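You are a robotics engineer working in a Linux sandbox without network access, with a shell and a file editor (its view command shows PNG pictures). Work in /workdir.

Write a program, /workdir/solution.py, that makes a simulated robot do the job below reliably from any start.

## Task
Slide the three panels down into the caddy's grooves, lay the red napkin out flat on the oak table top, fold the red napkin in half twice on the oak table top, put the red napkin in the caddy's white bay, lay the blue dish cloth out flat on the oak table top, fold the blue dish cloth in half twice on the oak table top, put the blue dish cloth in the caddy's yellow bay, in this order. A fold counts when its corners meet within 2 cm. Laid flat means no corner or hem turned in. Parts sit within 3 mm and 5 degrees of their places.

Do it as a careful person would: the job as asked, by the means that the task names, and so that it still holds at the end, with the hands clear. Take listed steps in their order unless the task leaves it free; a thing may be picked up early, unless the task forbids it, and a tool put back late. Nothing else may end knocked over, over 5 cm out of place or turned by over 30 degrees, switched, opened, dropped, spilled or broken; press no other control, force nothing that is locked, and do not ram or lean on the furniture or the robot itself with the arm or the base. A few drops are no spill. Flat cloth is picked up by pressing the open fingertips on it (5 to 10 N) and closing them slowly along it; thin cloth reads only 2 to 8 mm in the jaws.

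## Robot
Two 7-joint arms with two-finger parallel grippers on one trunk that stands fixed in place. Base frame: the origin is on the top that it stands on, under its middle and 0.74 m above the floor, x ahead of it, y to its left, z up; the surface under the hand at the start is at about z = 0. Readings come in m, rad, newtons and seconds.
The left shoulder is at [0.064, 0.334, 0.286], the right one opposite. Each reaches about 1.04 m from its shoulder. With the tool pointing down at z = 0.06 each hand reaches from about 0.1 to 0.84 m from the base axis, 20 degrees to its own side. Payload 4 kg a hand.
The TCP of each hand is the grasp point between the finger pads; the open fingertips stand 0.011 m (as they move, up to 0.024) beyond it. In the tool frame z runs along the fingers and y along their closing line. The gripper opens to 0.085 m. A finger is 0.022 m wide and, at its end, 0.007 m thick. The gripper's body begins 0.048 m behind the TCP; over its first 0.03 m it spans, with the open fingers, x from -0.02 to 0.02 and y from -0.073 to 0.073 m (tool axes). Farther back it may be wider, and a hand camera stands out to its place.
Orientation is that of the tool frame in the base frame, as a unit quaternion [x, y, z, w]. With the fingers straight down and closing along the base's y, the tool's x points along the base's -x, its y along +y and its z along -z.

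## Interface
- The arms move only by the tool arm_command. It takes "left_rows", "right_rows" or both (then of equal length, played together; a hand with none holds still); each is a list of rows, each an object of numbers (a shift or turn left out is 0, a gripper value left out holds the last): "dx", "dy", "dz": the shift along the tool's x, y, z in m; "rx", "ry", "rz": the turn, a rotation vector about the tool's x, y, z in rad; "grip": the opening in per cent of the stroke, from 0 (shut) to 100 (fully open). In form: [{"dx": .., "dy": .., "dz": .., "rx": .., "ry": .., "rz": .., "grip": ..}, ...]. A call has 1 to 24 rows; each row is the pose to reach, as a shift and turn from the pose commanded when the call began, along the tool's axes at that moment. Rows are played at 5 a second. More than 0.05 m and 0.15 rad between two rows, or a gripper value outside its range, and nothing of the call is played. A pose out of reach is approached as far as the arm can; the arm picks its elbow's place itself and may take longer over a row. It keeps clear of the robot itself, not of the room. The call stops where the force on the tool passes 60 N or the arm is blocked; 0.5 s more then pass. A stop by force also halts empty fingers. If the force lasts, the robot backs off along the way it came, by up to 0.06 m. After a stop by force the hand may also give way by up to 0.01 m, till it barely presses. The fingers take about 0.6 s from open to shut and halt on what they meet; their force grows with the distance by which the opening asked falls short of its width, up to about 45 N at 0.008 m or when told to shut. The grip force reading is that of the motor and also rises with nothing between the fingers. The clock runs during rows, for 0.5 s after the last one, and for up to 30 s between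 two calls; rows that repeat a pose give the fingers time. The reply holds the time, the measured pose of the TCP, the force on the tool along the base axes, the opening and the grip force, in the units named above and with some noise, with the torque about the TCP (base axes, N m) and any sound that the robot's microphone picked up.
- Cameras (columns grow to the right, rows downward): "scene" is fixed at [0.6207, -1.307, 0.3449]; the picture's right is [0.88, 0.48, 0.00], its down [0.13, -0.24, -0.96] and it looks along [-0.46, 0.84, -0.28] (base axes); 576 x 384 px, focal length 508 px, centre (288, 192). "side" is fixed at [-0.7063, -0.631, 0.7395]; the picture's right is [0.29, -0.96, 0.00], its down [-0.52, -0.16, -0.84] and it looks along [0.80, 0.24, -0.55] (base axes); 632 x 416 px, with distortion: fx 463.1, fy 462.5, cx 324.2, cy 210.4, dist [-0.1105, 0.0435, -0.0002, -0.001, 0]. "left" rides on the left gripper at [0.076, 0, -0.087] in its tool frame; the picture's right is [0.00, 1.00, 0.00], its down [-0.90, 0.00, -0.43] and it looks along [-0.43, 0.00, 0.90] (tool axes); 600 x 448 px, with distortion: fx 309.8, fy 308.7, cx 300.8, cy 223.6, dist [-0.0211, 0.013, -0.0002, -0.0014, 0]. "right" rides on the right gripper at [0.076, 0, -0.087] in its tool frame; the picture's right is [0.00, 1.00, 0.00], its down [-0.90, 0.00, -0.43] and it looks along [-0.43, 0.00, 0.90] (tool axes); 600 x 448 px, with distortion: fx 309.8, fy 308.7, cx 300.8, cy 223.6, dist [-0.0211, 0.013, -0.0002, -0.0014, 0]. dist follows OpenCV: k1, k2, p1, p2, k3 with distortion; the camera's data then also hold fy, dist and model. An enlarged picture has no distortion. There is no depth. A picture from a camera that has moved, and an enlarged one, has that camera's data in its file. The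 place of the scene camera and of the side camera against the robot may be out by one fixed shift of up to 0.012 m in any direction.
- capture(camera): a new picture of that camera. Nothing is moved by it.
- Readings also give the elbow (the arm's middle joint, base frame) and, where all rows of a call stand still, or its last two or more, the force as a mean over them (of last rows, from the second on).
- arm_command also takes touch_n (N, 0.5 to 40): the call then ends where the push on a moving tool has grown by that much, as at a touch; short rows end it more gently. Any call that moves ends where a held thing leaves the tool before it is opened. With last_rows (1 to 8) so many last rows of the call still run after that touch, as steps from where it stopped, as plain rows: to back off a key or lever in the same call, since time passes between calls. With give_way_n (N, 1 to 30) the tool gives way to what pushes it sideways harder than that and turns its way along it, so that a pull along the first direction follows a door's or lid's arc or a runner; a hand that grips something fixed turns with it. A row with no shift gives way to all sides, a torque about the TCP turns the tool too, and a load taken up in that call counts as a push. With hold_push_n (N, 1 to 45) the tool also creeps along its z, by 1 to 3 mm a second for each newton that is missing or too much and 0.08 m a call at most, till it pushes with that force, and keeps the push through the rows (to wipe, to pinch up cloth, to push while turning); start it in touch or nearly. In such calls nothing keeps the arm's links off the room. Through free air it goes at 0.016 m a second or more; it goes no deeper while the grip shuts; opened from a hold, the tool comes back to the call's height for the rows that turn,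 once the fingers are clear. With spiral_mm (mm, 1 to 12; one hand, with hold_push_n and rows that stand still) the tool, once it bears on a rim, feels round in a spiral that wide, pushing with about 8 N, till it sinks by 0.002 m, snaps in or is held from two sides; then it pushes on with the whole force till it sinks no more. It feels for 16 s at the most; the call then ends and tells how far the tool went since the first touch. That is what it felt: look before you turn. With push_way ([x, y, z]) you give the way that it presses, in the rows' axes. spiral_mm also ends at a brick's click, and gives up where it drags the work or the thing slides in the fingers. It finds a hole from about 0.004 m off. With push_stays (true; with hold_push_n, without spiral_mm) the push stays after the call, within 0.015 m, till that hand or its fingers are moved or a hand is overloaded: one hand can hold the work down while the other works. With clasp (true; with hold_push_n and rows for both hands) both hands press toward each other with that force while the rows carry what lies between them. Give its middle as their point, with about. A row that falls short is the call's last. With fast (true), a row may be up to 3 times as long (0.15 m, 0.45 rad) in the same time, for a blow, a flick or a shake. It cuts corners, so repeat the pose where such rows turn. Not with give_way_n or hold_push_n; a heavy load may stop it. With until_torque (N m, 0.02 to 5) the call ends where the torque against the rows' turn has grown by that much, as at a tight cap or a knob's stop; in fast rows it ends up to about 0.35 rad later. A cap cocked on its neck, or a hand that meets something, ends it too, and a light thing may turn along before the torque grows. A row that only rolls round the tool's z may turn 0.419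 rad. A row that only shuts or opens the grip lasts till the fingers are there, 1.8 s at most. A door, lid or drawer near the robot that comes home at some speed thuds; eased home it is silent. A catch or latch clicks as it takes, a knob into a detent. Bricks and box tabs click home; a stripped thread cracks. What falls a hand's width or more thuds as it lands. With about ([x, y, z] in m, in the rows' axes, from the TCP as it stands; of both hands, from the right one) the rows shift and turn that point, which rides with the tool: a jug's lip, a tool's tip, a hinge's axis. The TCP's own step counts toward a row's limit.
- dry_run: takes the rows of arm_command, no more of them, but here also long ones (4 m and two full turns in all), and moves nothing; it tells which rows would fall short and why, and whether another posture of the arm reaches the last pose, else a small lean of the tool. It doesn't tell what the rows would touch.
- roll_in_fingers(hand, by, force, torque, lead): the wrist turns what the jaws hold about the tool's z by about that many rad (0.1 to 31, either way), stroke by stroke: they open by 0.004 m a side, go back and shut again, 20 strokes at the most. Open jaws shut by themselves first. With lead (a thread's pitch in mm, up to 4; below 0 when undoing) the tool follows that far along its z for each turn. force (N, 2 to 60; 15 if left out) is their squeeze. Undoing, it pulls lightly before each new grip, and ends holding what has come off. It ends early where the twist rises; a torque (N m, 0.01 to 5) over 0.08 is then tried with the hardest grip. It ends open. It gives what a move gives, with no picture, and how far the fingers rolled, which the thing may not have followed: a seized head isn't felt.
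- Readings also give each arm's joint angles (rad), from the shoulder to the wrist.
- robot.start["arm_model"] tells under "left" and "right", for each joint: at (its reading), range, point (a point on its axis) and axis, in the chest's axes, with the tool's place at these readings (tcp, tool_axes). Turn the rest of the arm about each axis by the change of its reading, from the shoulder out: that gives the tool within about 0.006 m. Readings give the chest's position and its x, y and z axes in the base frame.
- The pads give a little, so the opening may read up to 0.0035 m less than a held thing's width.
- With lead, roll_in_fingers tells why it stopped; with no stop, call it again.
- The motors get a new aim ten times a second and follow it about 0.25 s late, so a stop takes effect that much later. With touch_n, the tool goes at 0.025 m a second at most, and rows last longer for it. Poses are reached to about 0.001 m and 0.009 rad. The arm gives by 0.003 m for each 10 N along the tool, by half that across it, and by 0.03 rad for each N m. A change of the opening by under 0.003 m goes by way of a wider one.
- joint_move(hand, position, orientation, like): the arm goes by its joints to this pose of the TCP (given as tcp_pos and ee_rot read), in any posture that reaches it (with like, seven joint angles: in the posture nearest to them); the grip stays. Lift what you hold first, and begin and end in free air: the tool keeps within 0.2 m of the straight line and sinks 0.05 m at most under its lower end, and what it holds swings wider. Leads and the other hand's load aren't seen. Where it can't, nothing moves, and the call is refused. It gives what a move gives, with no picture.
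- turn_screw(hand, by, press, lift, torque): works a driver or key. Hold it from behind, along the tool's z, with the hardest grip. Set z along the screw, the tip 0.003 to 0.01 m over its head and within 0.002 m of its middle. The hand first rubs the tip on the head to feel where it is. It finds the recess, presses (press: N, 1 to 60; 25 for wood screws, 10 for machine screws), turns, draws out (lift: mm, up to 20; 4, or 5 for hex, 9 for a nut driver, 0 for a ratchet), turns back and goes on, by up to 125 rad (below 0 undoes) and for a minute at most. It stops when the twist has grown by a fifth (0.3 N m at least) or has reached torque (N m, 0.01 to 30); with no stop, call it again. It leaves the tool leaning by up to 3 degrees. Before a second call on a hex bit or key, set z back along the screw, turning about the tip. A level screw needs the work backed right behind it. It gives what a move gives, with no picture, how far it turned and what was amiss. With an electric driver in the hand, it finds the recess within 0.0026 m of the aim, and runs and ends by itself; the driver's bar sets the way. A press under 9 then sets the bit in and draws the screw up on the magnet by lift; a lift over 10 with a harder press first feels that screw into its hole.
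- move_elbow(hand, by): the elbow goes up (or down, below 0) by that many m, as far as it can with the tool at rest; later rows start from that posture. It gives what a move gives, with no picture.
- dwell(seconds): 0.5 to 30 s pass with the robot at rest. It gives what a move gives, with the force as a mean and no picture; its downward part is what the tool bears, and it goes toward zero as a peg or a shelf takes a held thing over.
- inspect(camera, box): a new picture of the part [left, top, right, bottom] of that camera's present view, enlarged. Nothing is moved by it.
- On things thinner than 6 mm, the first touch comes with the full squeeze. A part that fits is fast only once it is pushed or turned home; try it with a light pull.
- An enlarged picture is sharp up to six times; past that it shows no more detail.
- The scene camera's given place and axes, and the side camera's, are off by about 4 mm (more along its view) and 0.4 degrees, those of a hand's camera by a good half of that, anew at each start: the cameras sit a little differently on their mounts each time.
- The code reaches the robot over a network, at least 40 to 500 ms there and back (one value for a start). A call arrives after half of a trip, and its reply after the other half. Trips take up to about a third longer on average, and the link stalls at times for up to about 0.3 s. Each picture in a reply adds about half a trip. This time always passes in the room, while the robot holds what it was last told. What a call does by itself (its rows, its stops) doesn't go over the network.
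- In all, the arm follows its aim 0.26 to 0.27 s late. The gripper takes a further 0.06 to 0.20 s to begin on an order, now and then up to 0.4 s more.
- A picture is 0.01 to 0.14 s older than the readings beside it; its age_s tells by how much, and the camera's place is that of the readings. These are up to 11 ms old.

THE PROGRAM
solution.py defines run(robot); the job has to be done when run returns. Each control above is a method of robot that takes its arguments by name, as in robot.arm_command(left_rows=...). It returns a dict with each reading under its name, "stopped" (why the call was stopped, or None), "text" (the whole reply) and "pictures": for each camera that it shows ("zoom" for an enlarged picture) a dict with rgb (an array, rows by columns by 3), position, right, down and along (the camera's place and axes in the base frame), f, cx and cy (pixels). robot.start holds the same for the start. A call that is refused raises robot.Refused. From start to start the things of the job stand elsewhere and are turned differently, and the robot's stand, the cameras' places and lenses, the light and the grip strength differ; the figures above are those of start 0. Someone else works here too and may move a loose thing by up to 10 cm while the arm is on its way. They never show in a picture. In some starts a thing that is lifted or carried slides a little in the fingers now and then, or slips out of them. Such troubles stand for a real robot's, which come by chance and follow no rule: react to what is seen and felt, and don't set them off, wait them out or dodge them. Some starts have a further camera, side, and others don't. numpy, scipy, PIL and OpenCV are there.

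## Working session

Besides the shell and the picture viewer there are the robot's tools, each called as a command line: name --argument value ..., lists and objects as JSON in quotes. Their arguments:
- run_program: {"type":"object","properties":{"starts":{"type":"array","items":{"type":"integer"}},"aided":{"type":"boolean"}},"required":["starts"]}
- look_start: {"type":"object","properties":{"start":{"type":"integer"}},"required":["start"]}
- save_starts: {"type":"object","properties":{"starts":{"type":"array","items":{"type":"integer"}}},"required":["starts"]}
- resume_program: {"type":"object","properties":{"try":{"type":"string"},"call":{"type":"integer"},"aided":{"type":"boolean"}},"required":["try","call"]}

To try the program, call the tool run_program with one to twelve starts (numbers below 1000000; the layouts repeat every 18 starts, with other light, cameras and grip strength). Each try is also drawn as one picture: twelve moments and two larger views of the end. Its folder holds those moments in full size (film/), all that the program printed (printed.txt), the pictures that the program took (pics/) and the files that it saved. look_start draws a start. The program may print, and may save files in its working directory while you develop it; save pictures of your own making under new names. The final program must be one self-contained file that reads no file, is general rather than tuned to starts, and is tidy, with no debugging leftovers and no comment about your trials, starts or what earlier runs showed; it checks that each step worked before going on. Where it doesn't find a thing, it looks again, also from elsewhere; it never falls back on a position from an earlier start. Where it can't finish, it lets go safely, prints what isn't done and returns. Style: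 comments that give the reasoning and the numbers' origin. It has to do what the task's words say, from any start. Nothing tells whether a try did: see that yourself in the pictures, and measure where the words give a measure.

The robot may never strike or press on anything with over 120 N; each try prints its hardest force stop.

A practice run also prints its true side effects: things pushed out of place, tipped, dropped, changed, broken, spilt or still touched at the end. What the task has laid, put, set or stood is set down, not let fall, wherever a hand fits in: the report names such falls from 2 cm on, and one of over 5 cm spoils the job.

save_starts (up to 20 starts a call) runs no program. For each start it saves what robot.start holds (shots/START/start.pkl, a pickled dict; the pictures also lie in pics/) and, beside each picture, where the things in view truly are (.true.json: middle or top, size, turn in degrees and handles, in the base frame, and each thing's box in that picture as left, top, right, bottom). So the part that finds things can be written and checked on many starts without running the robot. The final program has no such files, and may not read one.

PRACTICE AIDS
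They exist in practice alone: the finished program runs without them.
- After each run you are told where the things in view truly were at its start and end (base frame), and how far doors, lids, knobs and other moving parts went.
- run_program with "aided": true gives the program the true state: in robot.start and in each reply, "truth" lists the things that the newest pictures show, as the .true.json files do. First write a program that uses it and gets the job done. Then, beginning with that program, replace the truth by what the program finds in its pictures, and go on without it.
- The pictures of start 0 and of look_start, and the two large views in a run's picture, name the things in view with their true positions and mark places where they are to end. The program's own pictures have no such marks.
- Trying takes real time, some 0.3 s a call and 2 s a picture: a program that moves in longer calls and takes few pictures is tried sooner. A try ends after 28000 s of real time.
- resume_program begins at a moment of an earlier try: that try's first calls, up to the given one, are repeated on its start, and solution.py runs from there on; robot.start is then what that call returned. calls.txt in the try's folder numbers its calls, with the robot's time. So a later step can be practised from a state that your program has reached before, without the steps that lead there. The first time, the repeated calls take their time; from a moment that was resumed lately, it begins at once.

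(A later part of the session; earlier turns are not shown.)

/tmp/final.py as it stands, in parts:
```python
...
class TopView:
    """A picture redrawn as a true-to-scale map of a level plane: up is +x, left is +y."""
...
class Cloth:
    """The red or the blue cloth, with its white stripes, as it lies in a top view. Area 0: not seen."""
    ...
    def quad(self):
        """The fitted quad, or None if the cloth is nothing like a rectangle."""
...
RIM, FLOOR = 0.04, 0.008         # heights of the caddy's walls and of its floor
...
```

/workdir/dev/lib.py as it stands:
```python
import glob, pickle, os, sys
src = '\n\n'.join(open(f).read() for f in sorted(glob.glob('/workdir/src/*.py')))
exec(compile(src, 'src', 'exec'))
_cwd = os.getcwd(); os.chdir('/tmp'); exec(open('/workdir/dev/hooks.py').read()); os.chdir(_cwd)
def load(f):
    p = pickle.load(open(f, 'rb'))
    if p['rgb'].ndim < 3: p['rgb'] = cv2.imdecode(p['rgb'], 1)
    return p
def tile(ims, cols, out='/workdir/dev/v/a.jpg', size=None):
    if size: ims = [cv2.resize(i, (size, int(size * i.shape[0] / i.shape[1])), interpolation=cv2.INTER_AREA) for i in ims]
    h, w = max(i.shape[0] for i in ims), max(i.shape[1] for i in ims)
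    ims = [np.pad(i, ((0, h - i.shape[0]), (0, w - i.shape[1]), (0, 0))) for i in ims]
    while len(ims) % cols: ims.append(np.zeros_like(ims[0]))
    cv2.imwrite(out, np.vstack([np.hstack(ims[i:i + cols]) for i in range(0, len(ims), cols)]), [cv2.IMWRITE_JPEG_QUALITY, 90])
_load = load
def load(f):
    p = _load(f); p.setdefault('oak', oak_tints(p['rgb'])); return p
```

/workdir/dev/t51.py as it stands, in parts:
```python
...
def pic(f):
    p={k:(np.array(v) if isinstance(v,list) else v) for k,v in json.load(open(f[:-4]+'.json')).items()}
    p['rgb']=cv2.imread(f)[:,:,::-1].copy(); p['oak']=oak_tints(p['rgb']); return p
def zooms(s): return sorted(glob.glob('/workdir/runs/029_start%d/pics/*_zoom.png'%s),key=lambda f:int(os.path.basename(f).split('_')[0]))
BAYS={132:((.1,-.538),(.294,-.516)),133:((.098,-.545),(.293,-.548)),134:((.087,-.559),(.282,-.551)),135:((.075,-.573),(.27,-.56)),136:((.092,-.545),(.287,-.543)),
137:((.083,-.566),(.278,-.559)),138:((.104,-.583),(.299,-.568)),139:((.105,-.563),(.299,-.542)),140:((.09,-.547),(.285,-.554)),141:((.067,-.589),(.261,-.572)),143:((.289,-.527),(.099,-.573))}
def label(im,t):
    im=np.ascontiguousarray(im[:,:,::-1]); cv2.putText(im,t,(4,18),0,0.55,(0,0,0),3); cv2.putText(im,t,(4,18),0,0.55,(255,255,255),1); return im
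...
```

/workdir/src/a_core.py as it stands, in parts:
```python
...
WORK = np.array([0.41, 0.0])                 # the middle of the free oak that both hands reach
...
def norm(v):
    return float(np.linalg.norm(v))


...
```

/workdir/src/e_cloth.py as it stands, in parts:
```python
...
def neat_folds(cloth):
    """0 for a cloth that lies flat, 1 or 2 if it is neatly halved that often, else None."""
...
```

View /workdir/dev/v/a.jpg

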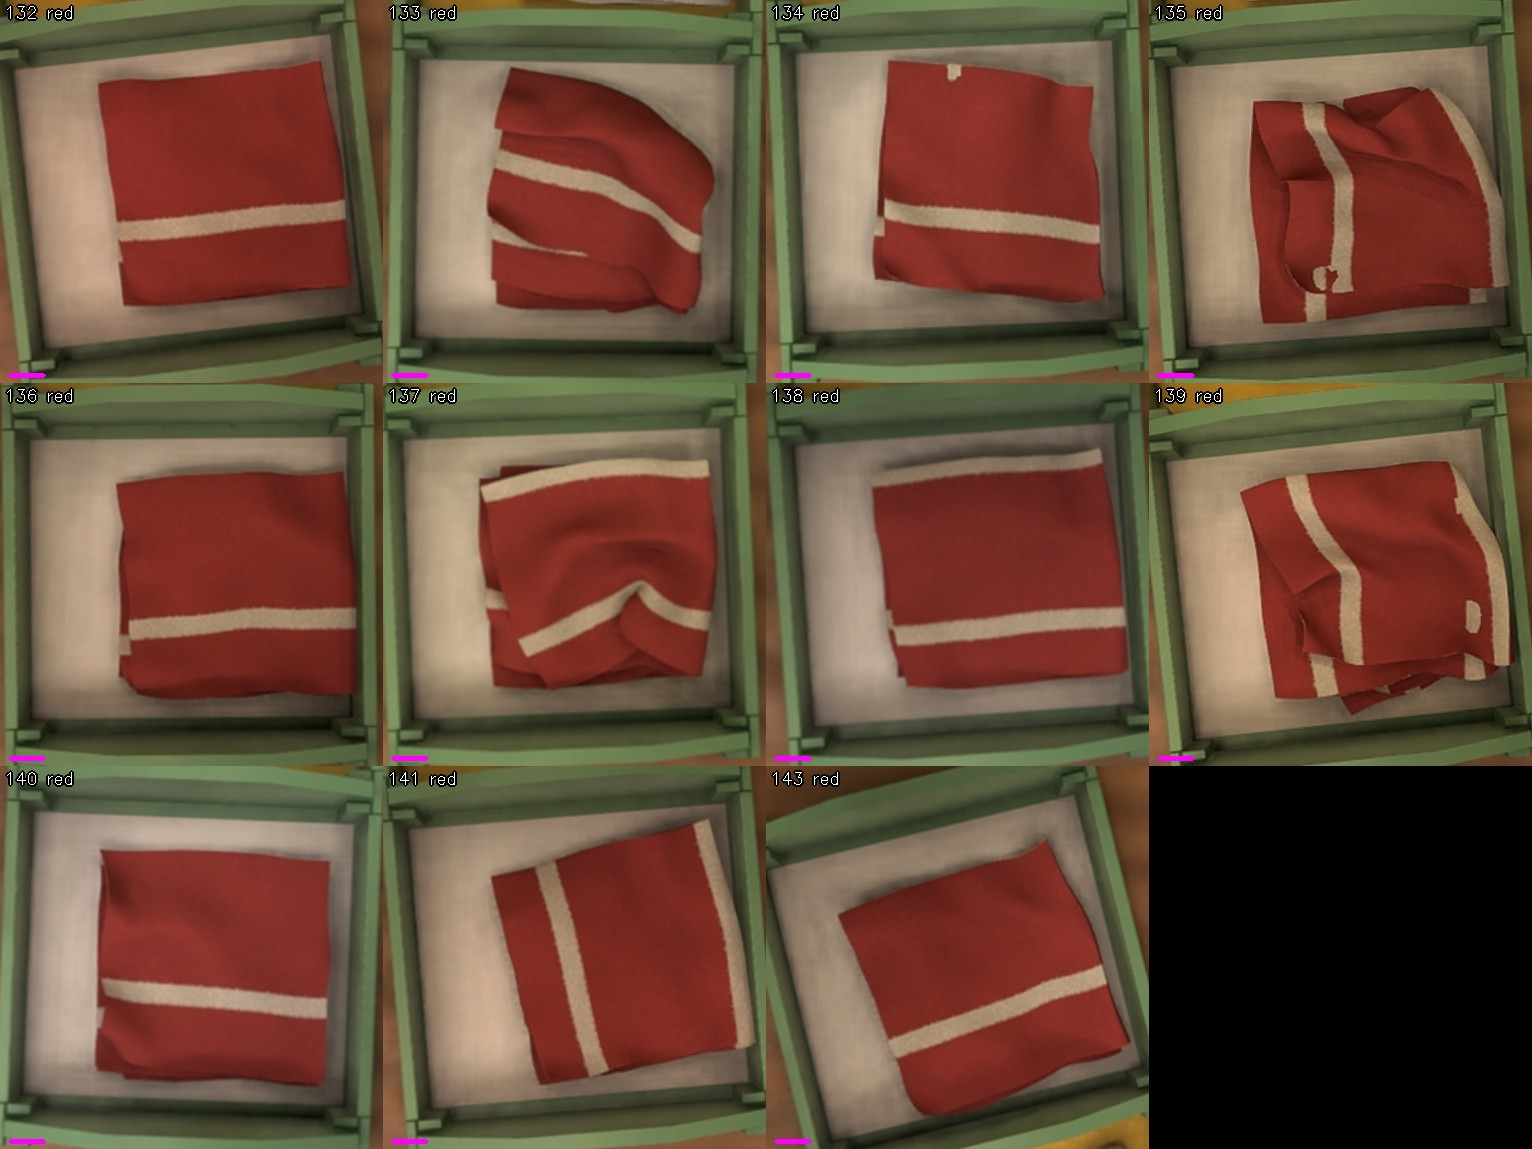

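View /workdir/dev/v/b.jpg

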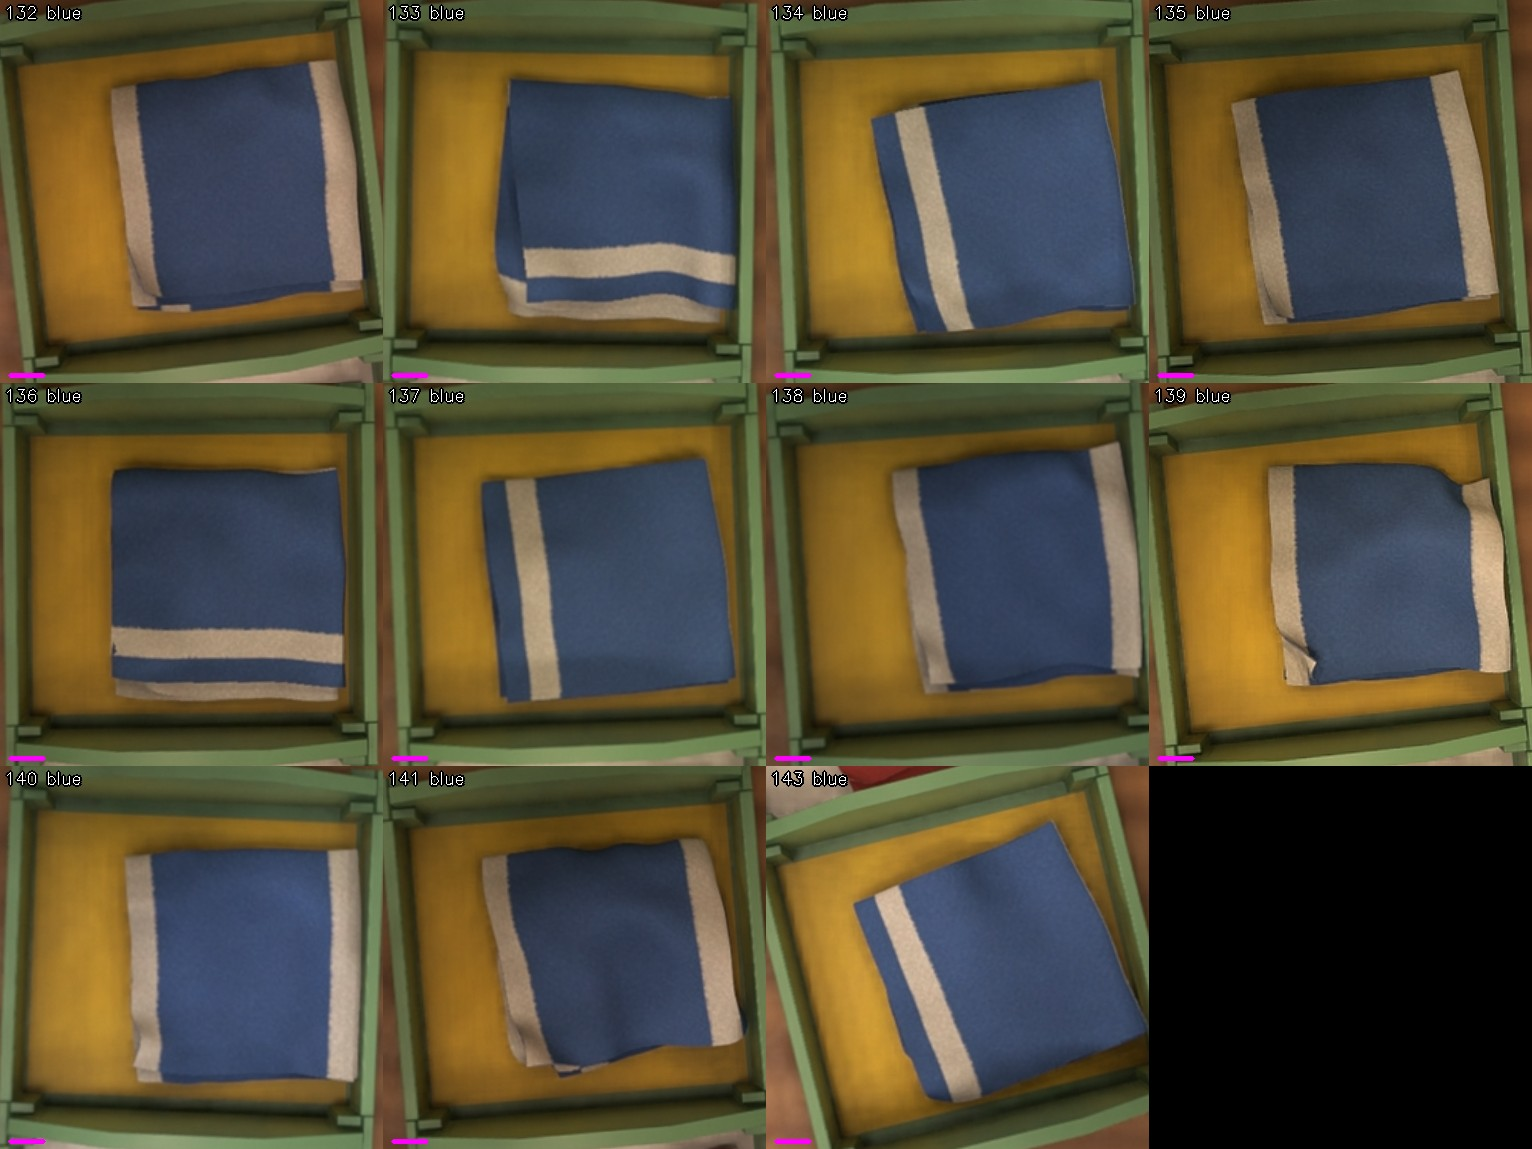

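```bash
cd /workdir; cat > dev/t52.py <<'EOF'
__name__='x'; exec(open('/workdir/dev/t51.py').read())
BAYS[142]=((.339,-.525),(.144,-.539))
out=[]
for s in range(132,144):
    T={int(l.split()[0]):float(l.split()[1]) for l in open('/workdir/runs/029_start%d/calls.txt'%s)}
    num=lambda f:int(os.path.basename(f).split('_')[0])
    fs=sorted(glob.glob('/workdir/runs/029_start%d/pics/*_zoom.png'%s)+glob.glob('/workdir/runs/029_start%d/pics/*_right.png'%s),key=num)[1:]
    J=[json.load(open(f[:-4]+'.json')) for f in fs]
    for i,(f,j) in enumerate(zip(fs,J)):
        if f.endswith('right.png') and j['position'][2]>0.26 and i>8 and abs(J[i-1]['position'][1])<0.2:
            k=int(np.argmin([norm(np.array(J[i+1]['position'][:2])-b) for b in BAYS[s]]))
            out.append(dict(s=s,colour=('red','blue')[k],before=fs[i-1],hover=f,after=fs[i+1],bay=BAYS[s][k],fs=fs,i=i))
pickle.dump(out,open('/tmp/deliv.pkl','wb'))
print([(d['s'],d['colour']) for d in out])
ims=[]
for n,d in enumerate(out):
    if d['colour']!='red': continue
    p=pic(d['before']); c=Cloth(TopView(p,WORK,0.27),'red'); v=TopView(p,c.centre,0.1,0.005,0.0008)
    ims.append(label(np.rot90(v.rgb,-1),'%d:%d before'%(n,d['s'])))
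    v=TopView(pic(d['after']),np.array(d['bay'])-0.02*Y,0.1,FLOOR+0.005,0.0008); ims.append(label(v.rgb,'after'))
tile(ims,8)
EOF
python3 dev/t52.py
```

```text
[(132, 'red'), (132, 'red'), (132, 'blue'), (133, 'red'), (133, 'blue'), (134, 'red'), (134, 'blue'), (134, 'blue'), (135, 'red'), (135, 'red'), (135, 'red'), (135, 'blue'), (136, 'red'), (136, 'blue'), (137, 'red'), (137, 'blue'), (138, 'red'), (138, 'red'), (138, 'blue'), (139, 'red'), (139, 'red'), (139, 'red'), (139, 'blue'), (140, 'red'), (140, 'red'), (140, 'red'), (140, 'blue'), (141, 'red'), (141, 'blue'), (143, 'red'), (143, 'blue')]
```

View /workdir/dev/v/a.jpg

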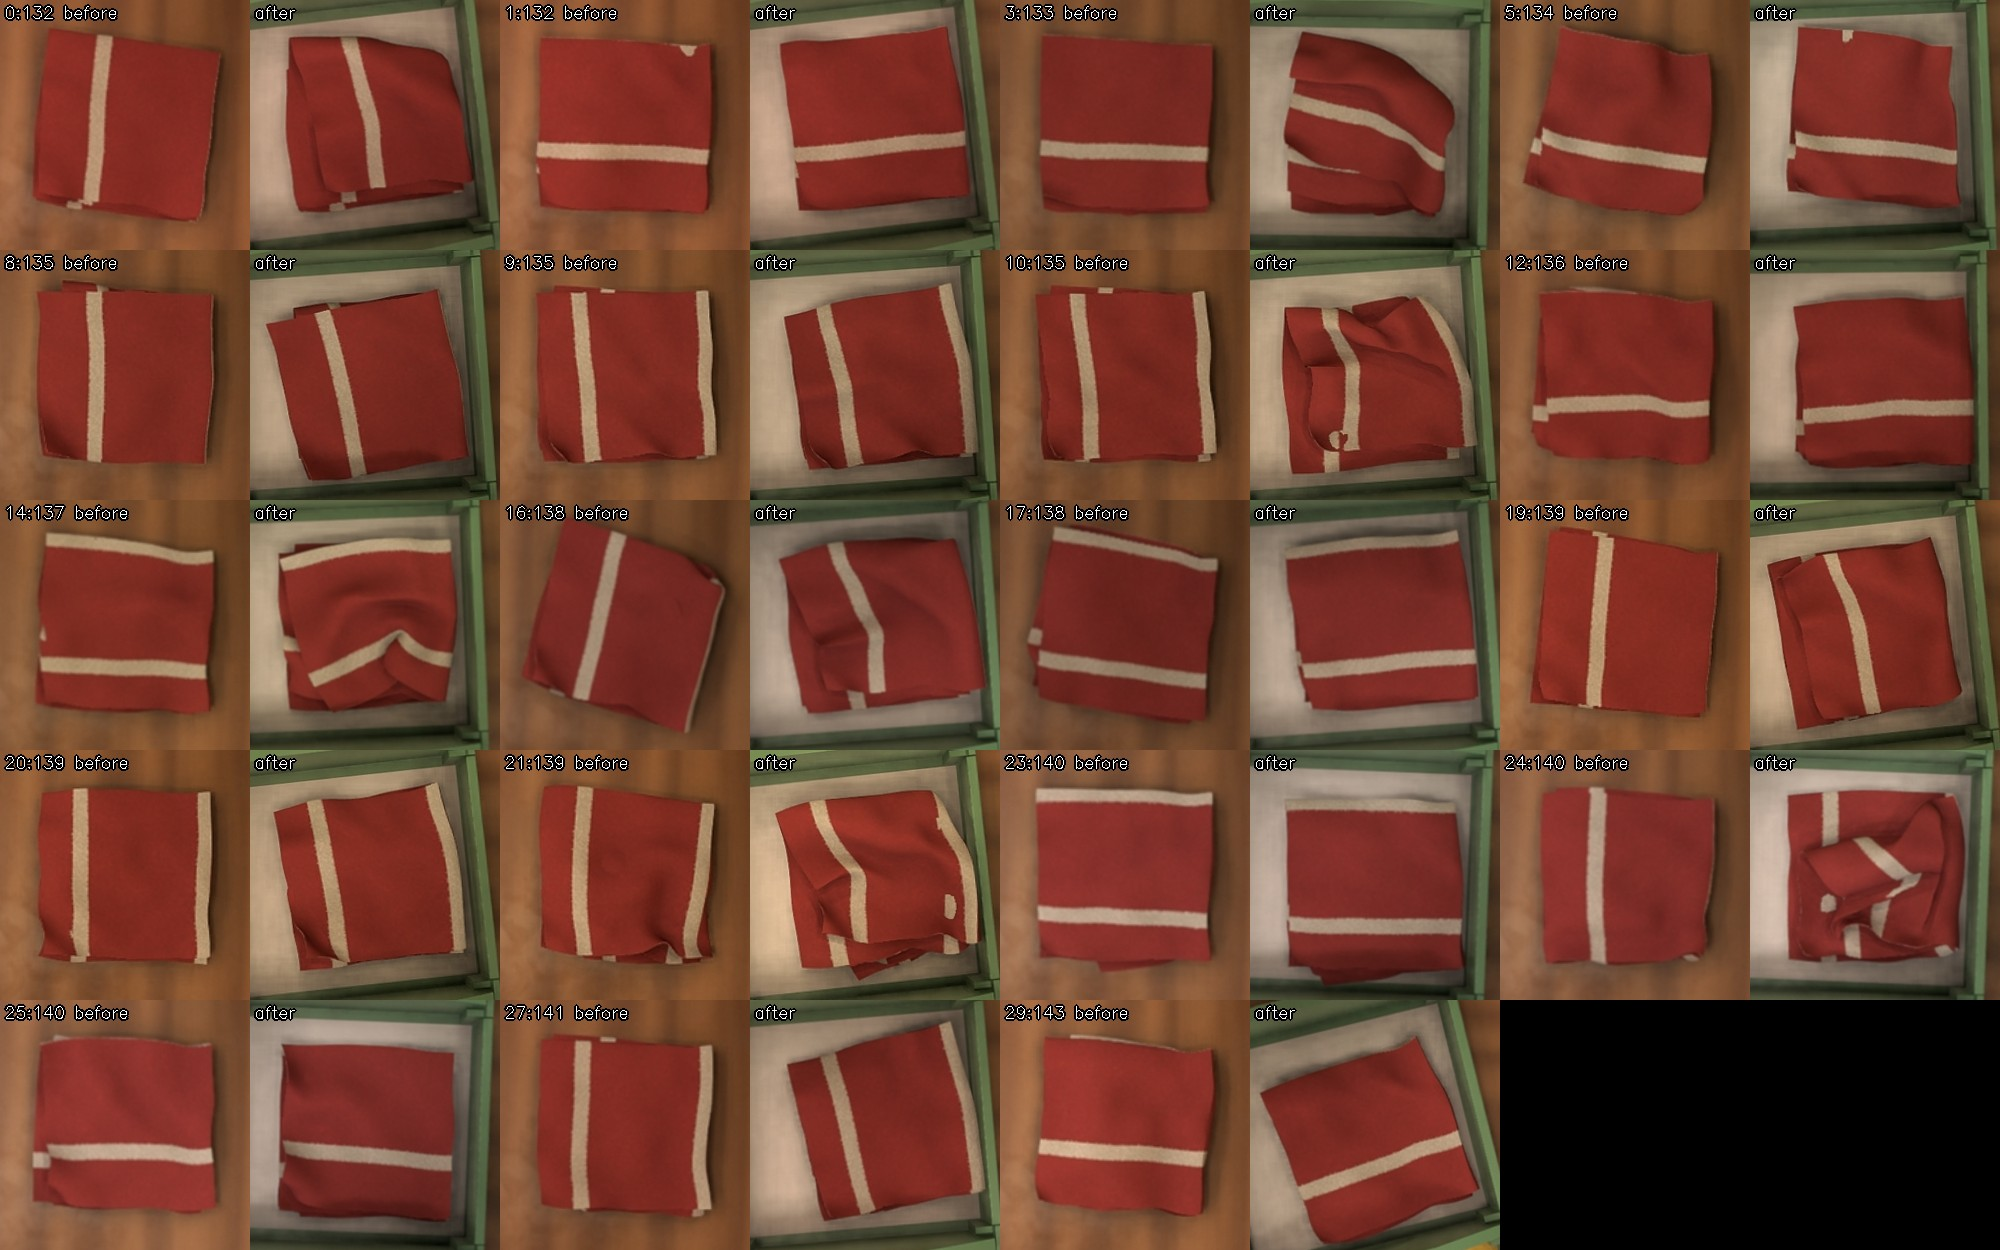

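```bash
cd /workdir; cat > dev/t53.py <<'EOF'
__name__='x'; exec(open('/workdir/dev/t51.py').read())
from multiprocessing import Pool
D=pickle.load(open('/tmp/deliv.pkl','rb'))
num=lambda f:int(os.path.basename(f).split('_')[0])
def one(s):
    reds=[num(d['after']) for d in D if d['s']==s and d['colour']=='red']; cut=max(reds) if reds else 1e9
    out=[]; state=-1
    for f in zooms(s):
        j=json.load(open(f[:-4]+'.json'))
        if abs(j['position'][1])>0.16: continue
        colour='red' if num(f)<cut else 'blue'
        c=Cloth(TopView(pic(f),WORK,0.27),colour)
        if not c.area: state=-1; continue
        n=neat_folds(c); q=c.quad()
        out.append(dict(s=s,f=f,colour=colour,prev=state,n=n,area=c.area,centre=c.centre,q=q and (q.sides,q.missing,q.blunt,q.bulge)))
        state=n if n is not None and n<=state+1 else -1
        if state==2: state=-1
    return out
R=sum(Pool(2).map(one,range(132,144)),[]); pickle.dump(R,open('/tmp/seq.pkl','wb'))
for colour in ('red','blue'):
    for prev in (0,1):
        A=[r for r in R if r['colour']==colour and r['prev']==prev]; print(colour,'fold',prev+1,len(A),'neat',sum(r['n']==prev+1 for r in A),'unchanged',sum(r['n']==prev for r in A))
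    print(colour,'looks',sum(r['colour']==colour for r in R))
ims=[]
for i,r in enumerate(R):
    if r['prev']==1 and r['n'] not in (1,2):
        v=TopView(pic(r['f']),r['centre'],0.1,0.005,0.0007); im=label(v.rgb,'%d:%d'%(i,r['s'])); 
        if r['q']: cv2.putText(im,' '.join('%.0f'%(1e3*x) for x in r['q'][0])+' m%.0f b%.0f'%(1e3*np.abs(r['q'][1]).max(),1e3*r['q'][3]),(4,im.shape[0]-6),0,0.5,(255,255,255),1)
        ims.append(im)
tile(ims,7)
ims=[]
for i,r in enumerate(R):
    if r['prev']==0 and r['n'] not in (0,1):
        v=TopView(pic(r['f']),r['centre'],0.17,0.005,0.001); im=label(v.rgb,'%d:%d'%(i,r['s'])); 
        if r['q']: cv2.putText(im,' '.join('%.0f'%(1e3*x) for x in r['q'][0])+' m%.0f b%.0f'%(1e3*np.abs(r['q'][1]).max(),1e3*r['q'][3]),(4,im.shape[0]-6),0,0.5,(255,255,255),1)
        ims.append(im)
tile(ims,5,'/workdir/dev/v/b.jpg')
EOF
time python3 dev/t53.py
```

```text
Traceback (most recent call last):
  File "/workdir/dev/t53.py", line 19, in <module>
    R=sum(Pool(2).map(one,range(132,144)),[]); pickle.dump(R,open('/tmp/seq.pkl','wb'))
          ~~~~~~~~~~~^^^^^^^^^^^^^^^^^^^^
    return self._map_async(func, iterable, mapstar, chunksize).get()
           ~~~~~~~~~~~~~~~~~~~~~~~~~~~~~~~~~~~~~~~~~~~~~~~~~~~~~~~^^
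    raise self._value
    put(task)
    ~~~^^^^^^
    self._send_bytes(_ForkingPickler.dumps(obj))
                     ~~~~~~~~~~~~~~~~~~~~~^^^^^
    cls(buf, protocol).dump(obj)
    ~~~~~~~~~~~~~~~~~~~~~~~^^^^^
_pickle.PicklingError: Can't pickle <function one at 0x7fd7eddb2980>: import of module 'x' failed

real	0m0.853s
user	0m0.607s
sys	0m0.078s
```

View /workdir/dev/v/a.jpg

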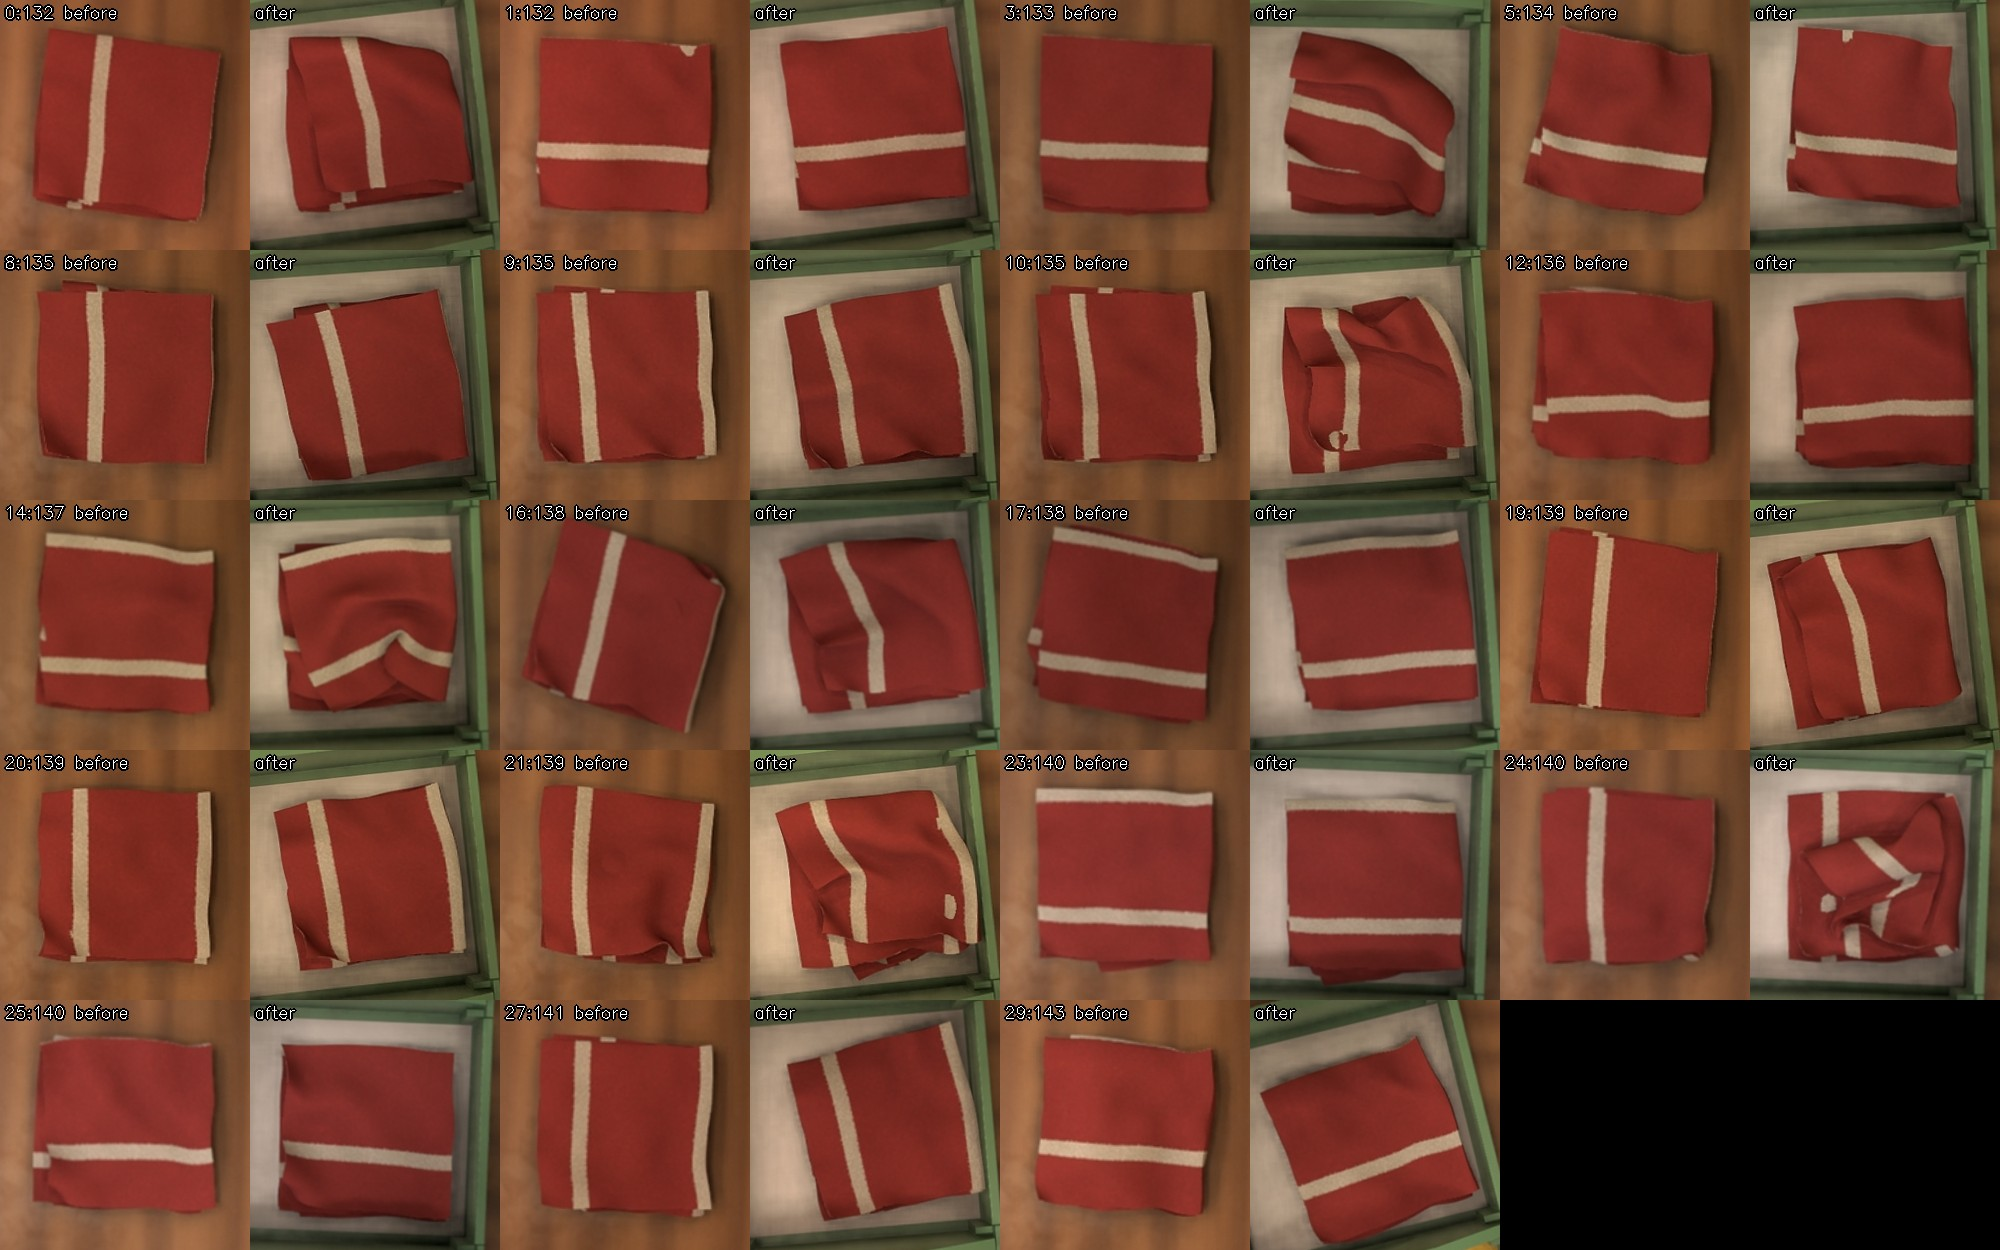

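View /workdir/dev/v/b.jpg

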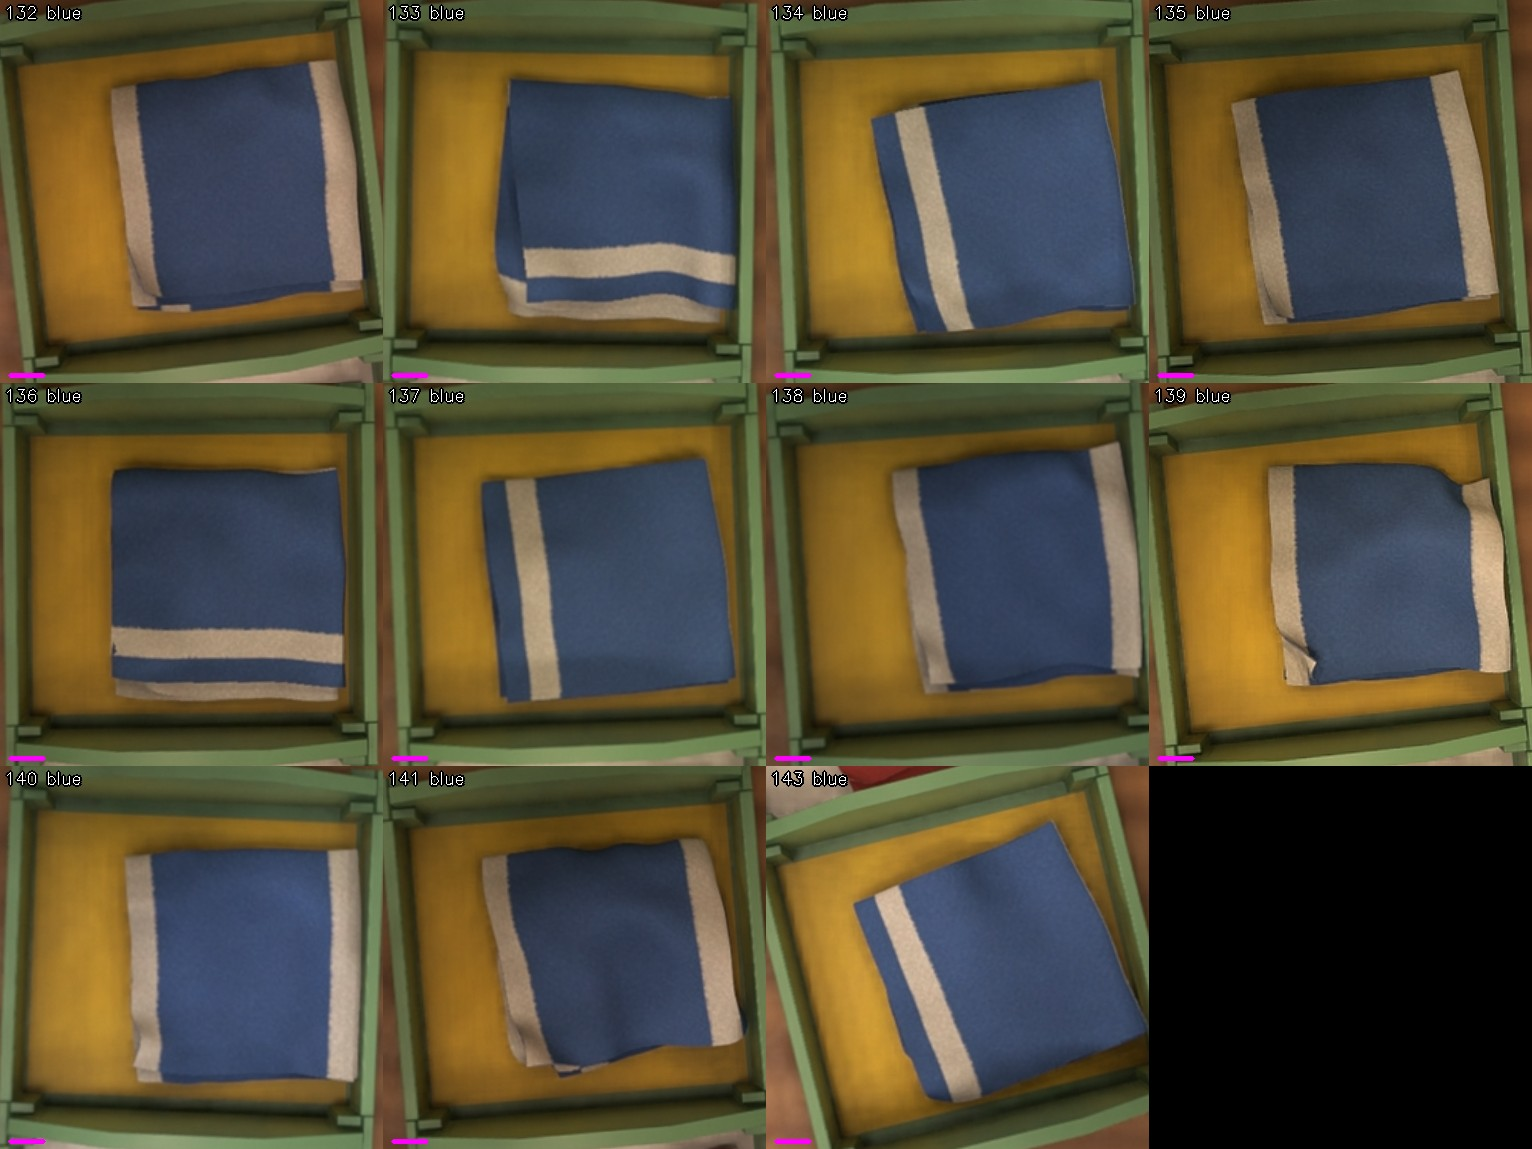

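```bash
cd /workdir; sed -i "s/^from multiprocessing import Pool/from multiprocessing import Pool; __name__='__main__'; cv2.setNumThreads(1)/" dev/t53.py; time python3 dev/t53.py
```

```text
red fold 1 47 neat 36 unchanged 3
red fold 2 36 neat 19 unchanged 0
red looks 795
blue fold 1 17 neat 16 unchanged 0
blue fold 2 16 neat 12 unchanged 0
blue looks 146
real	0m55.859s
user	1m8.833s
sys	0m7.712s
```

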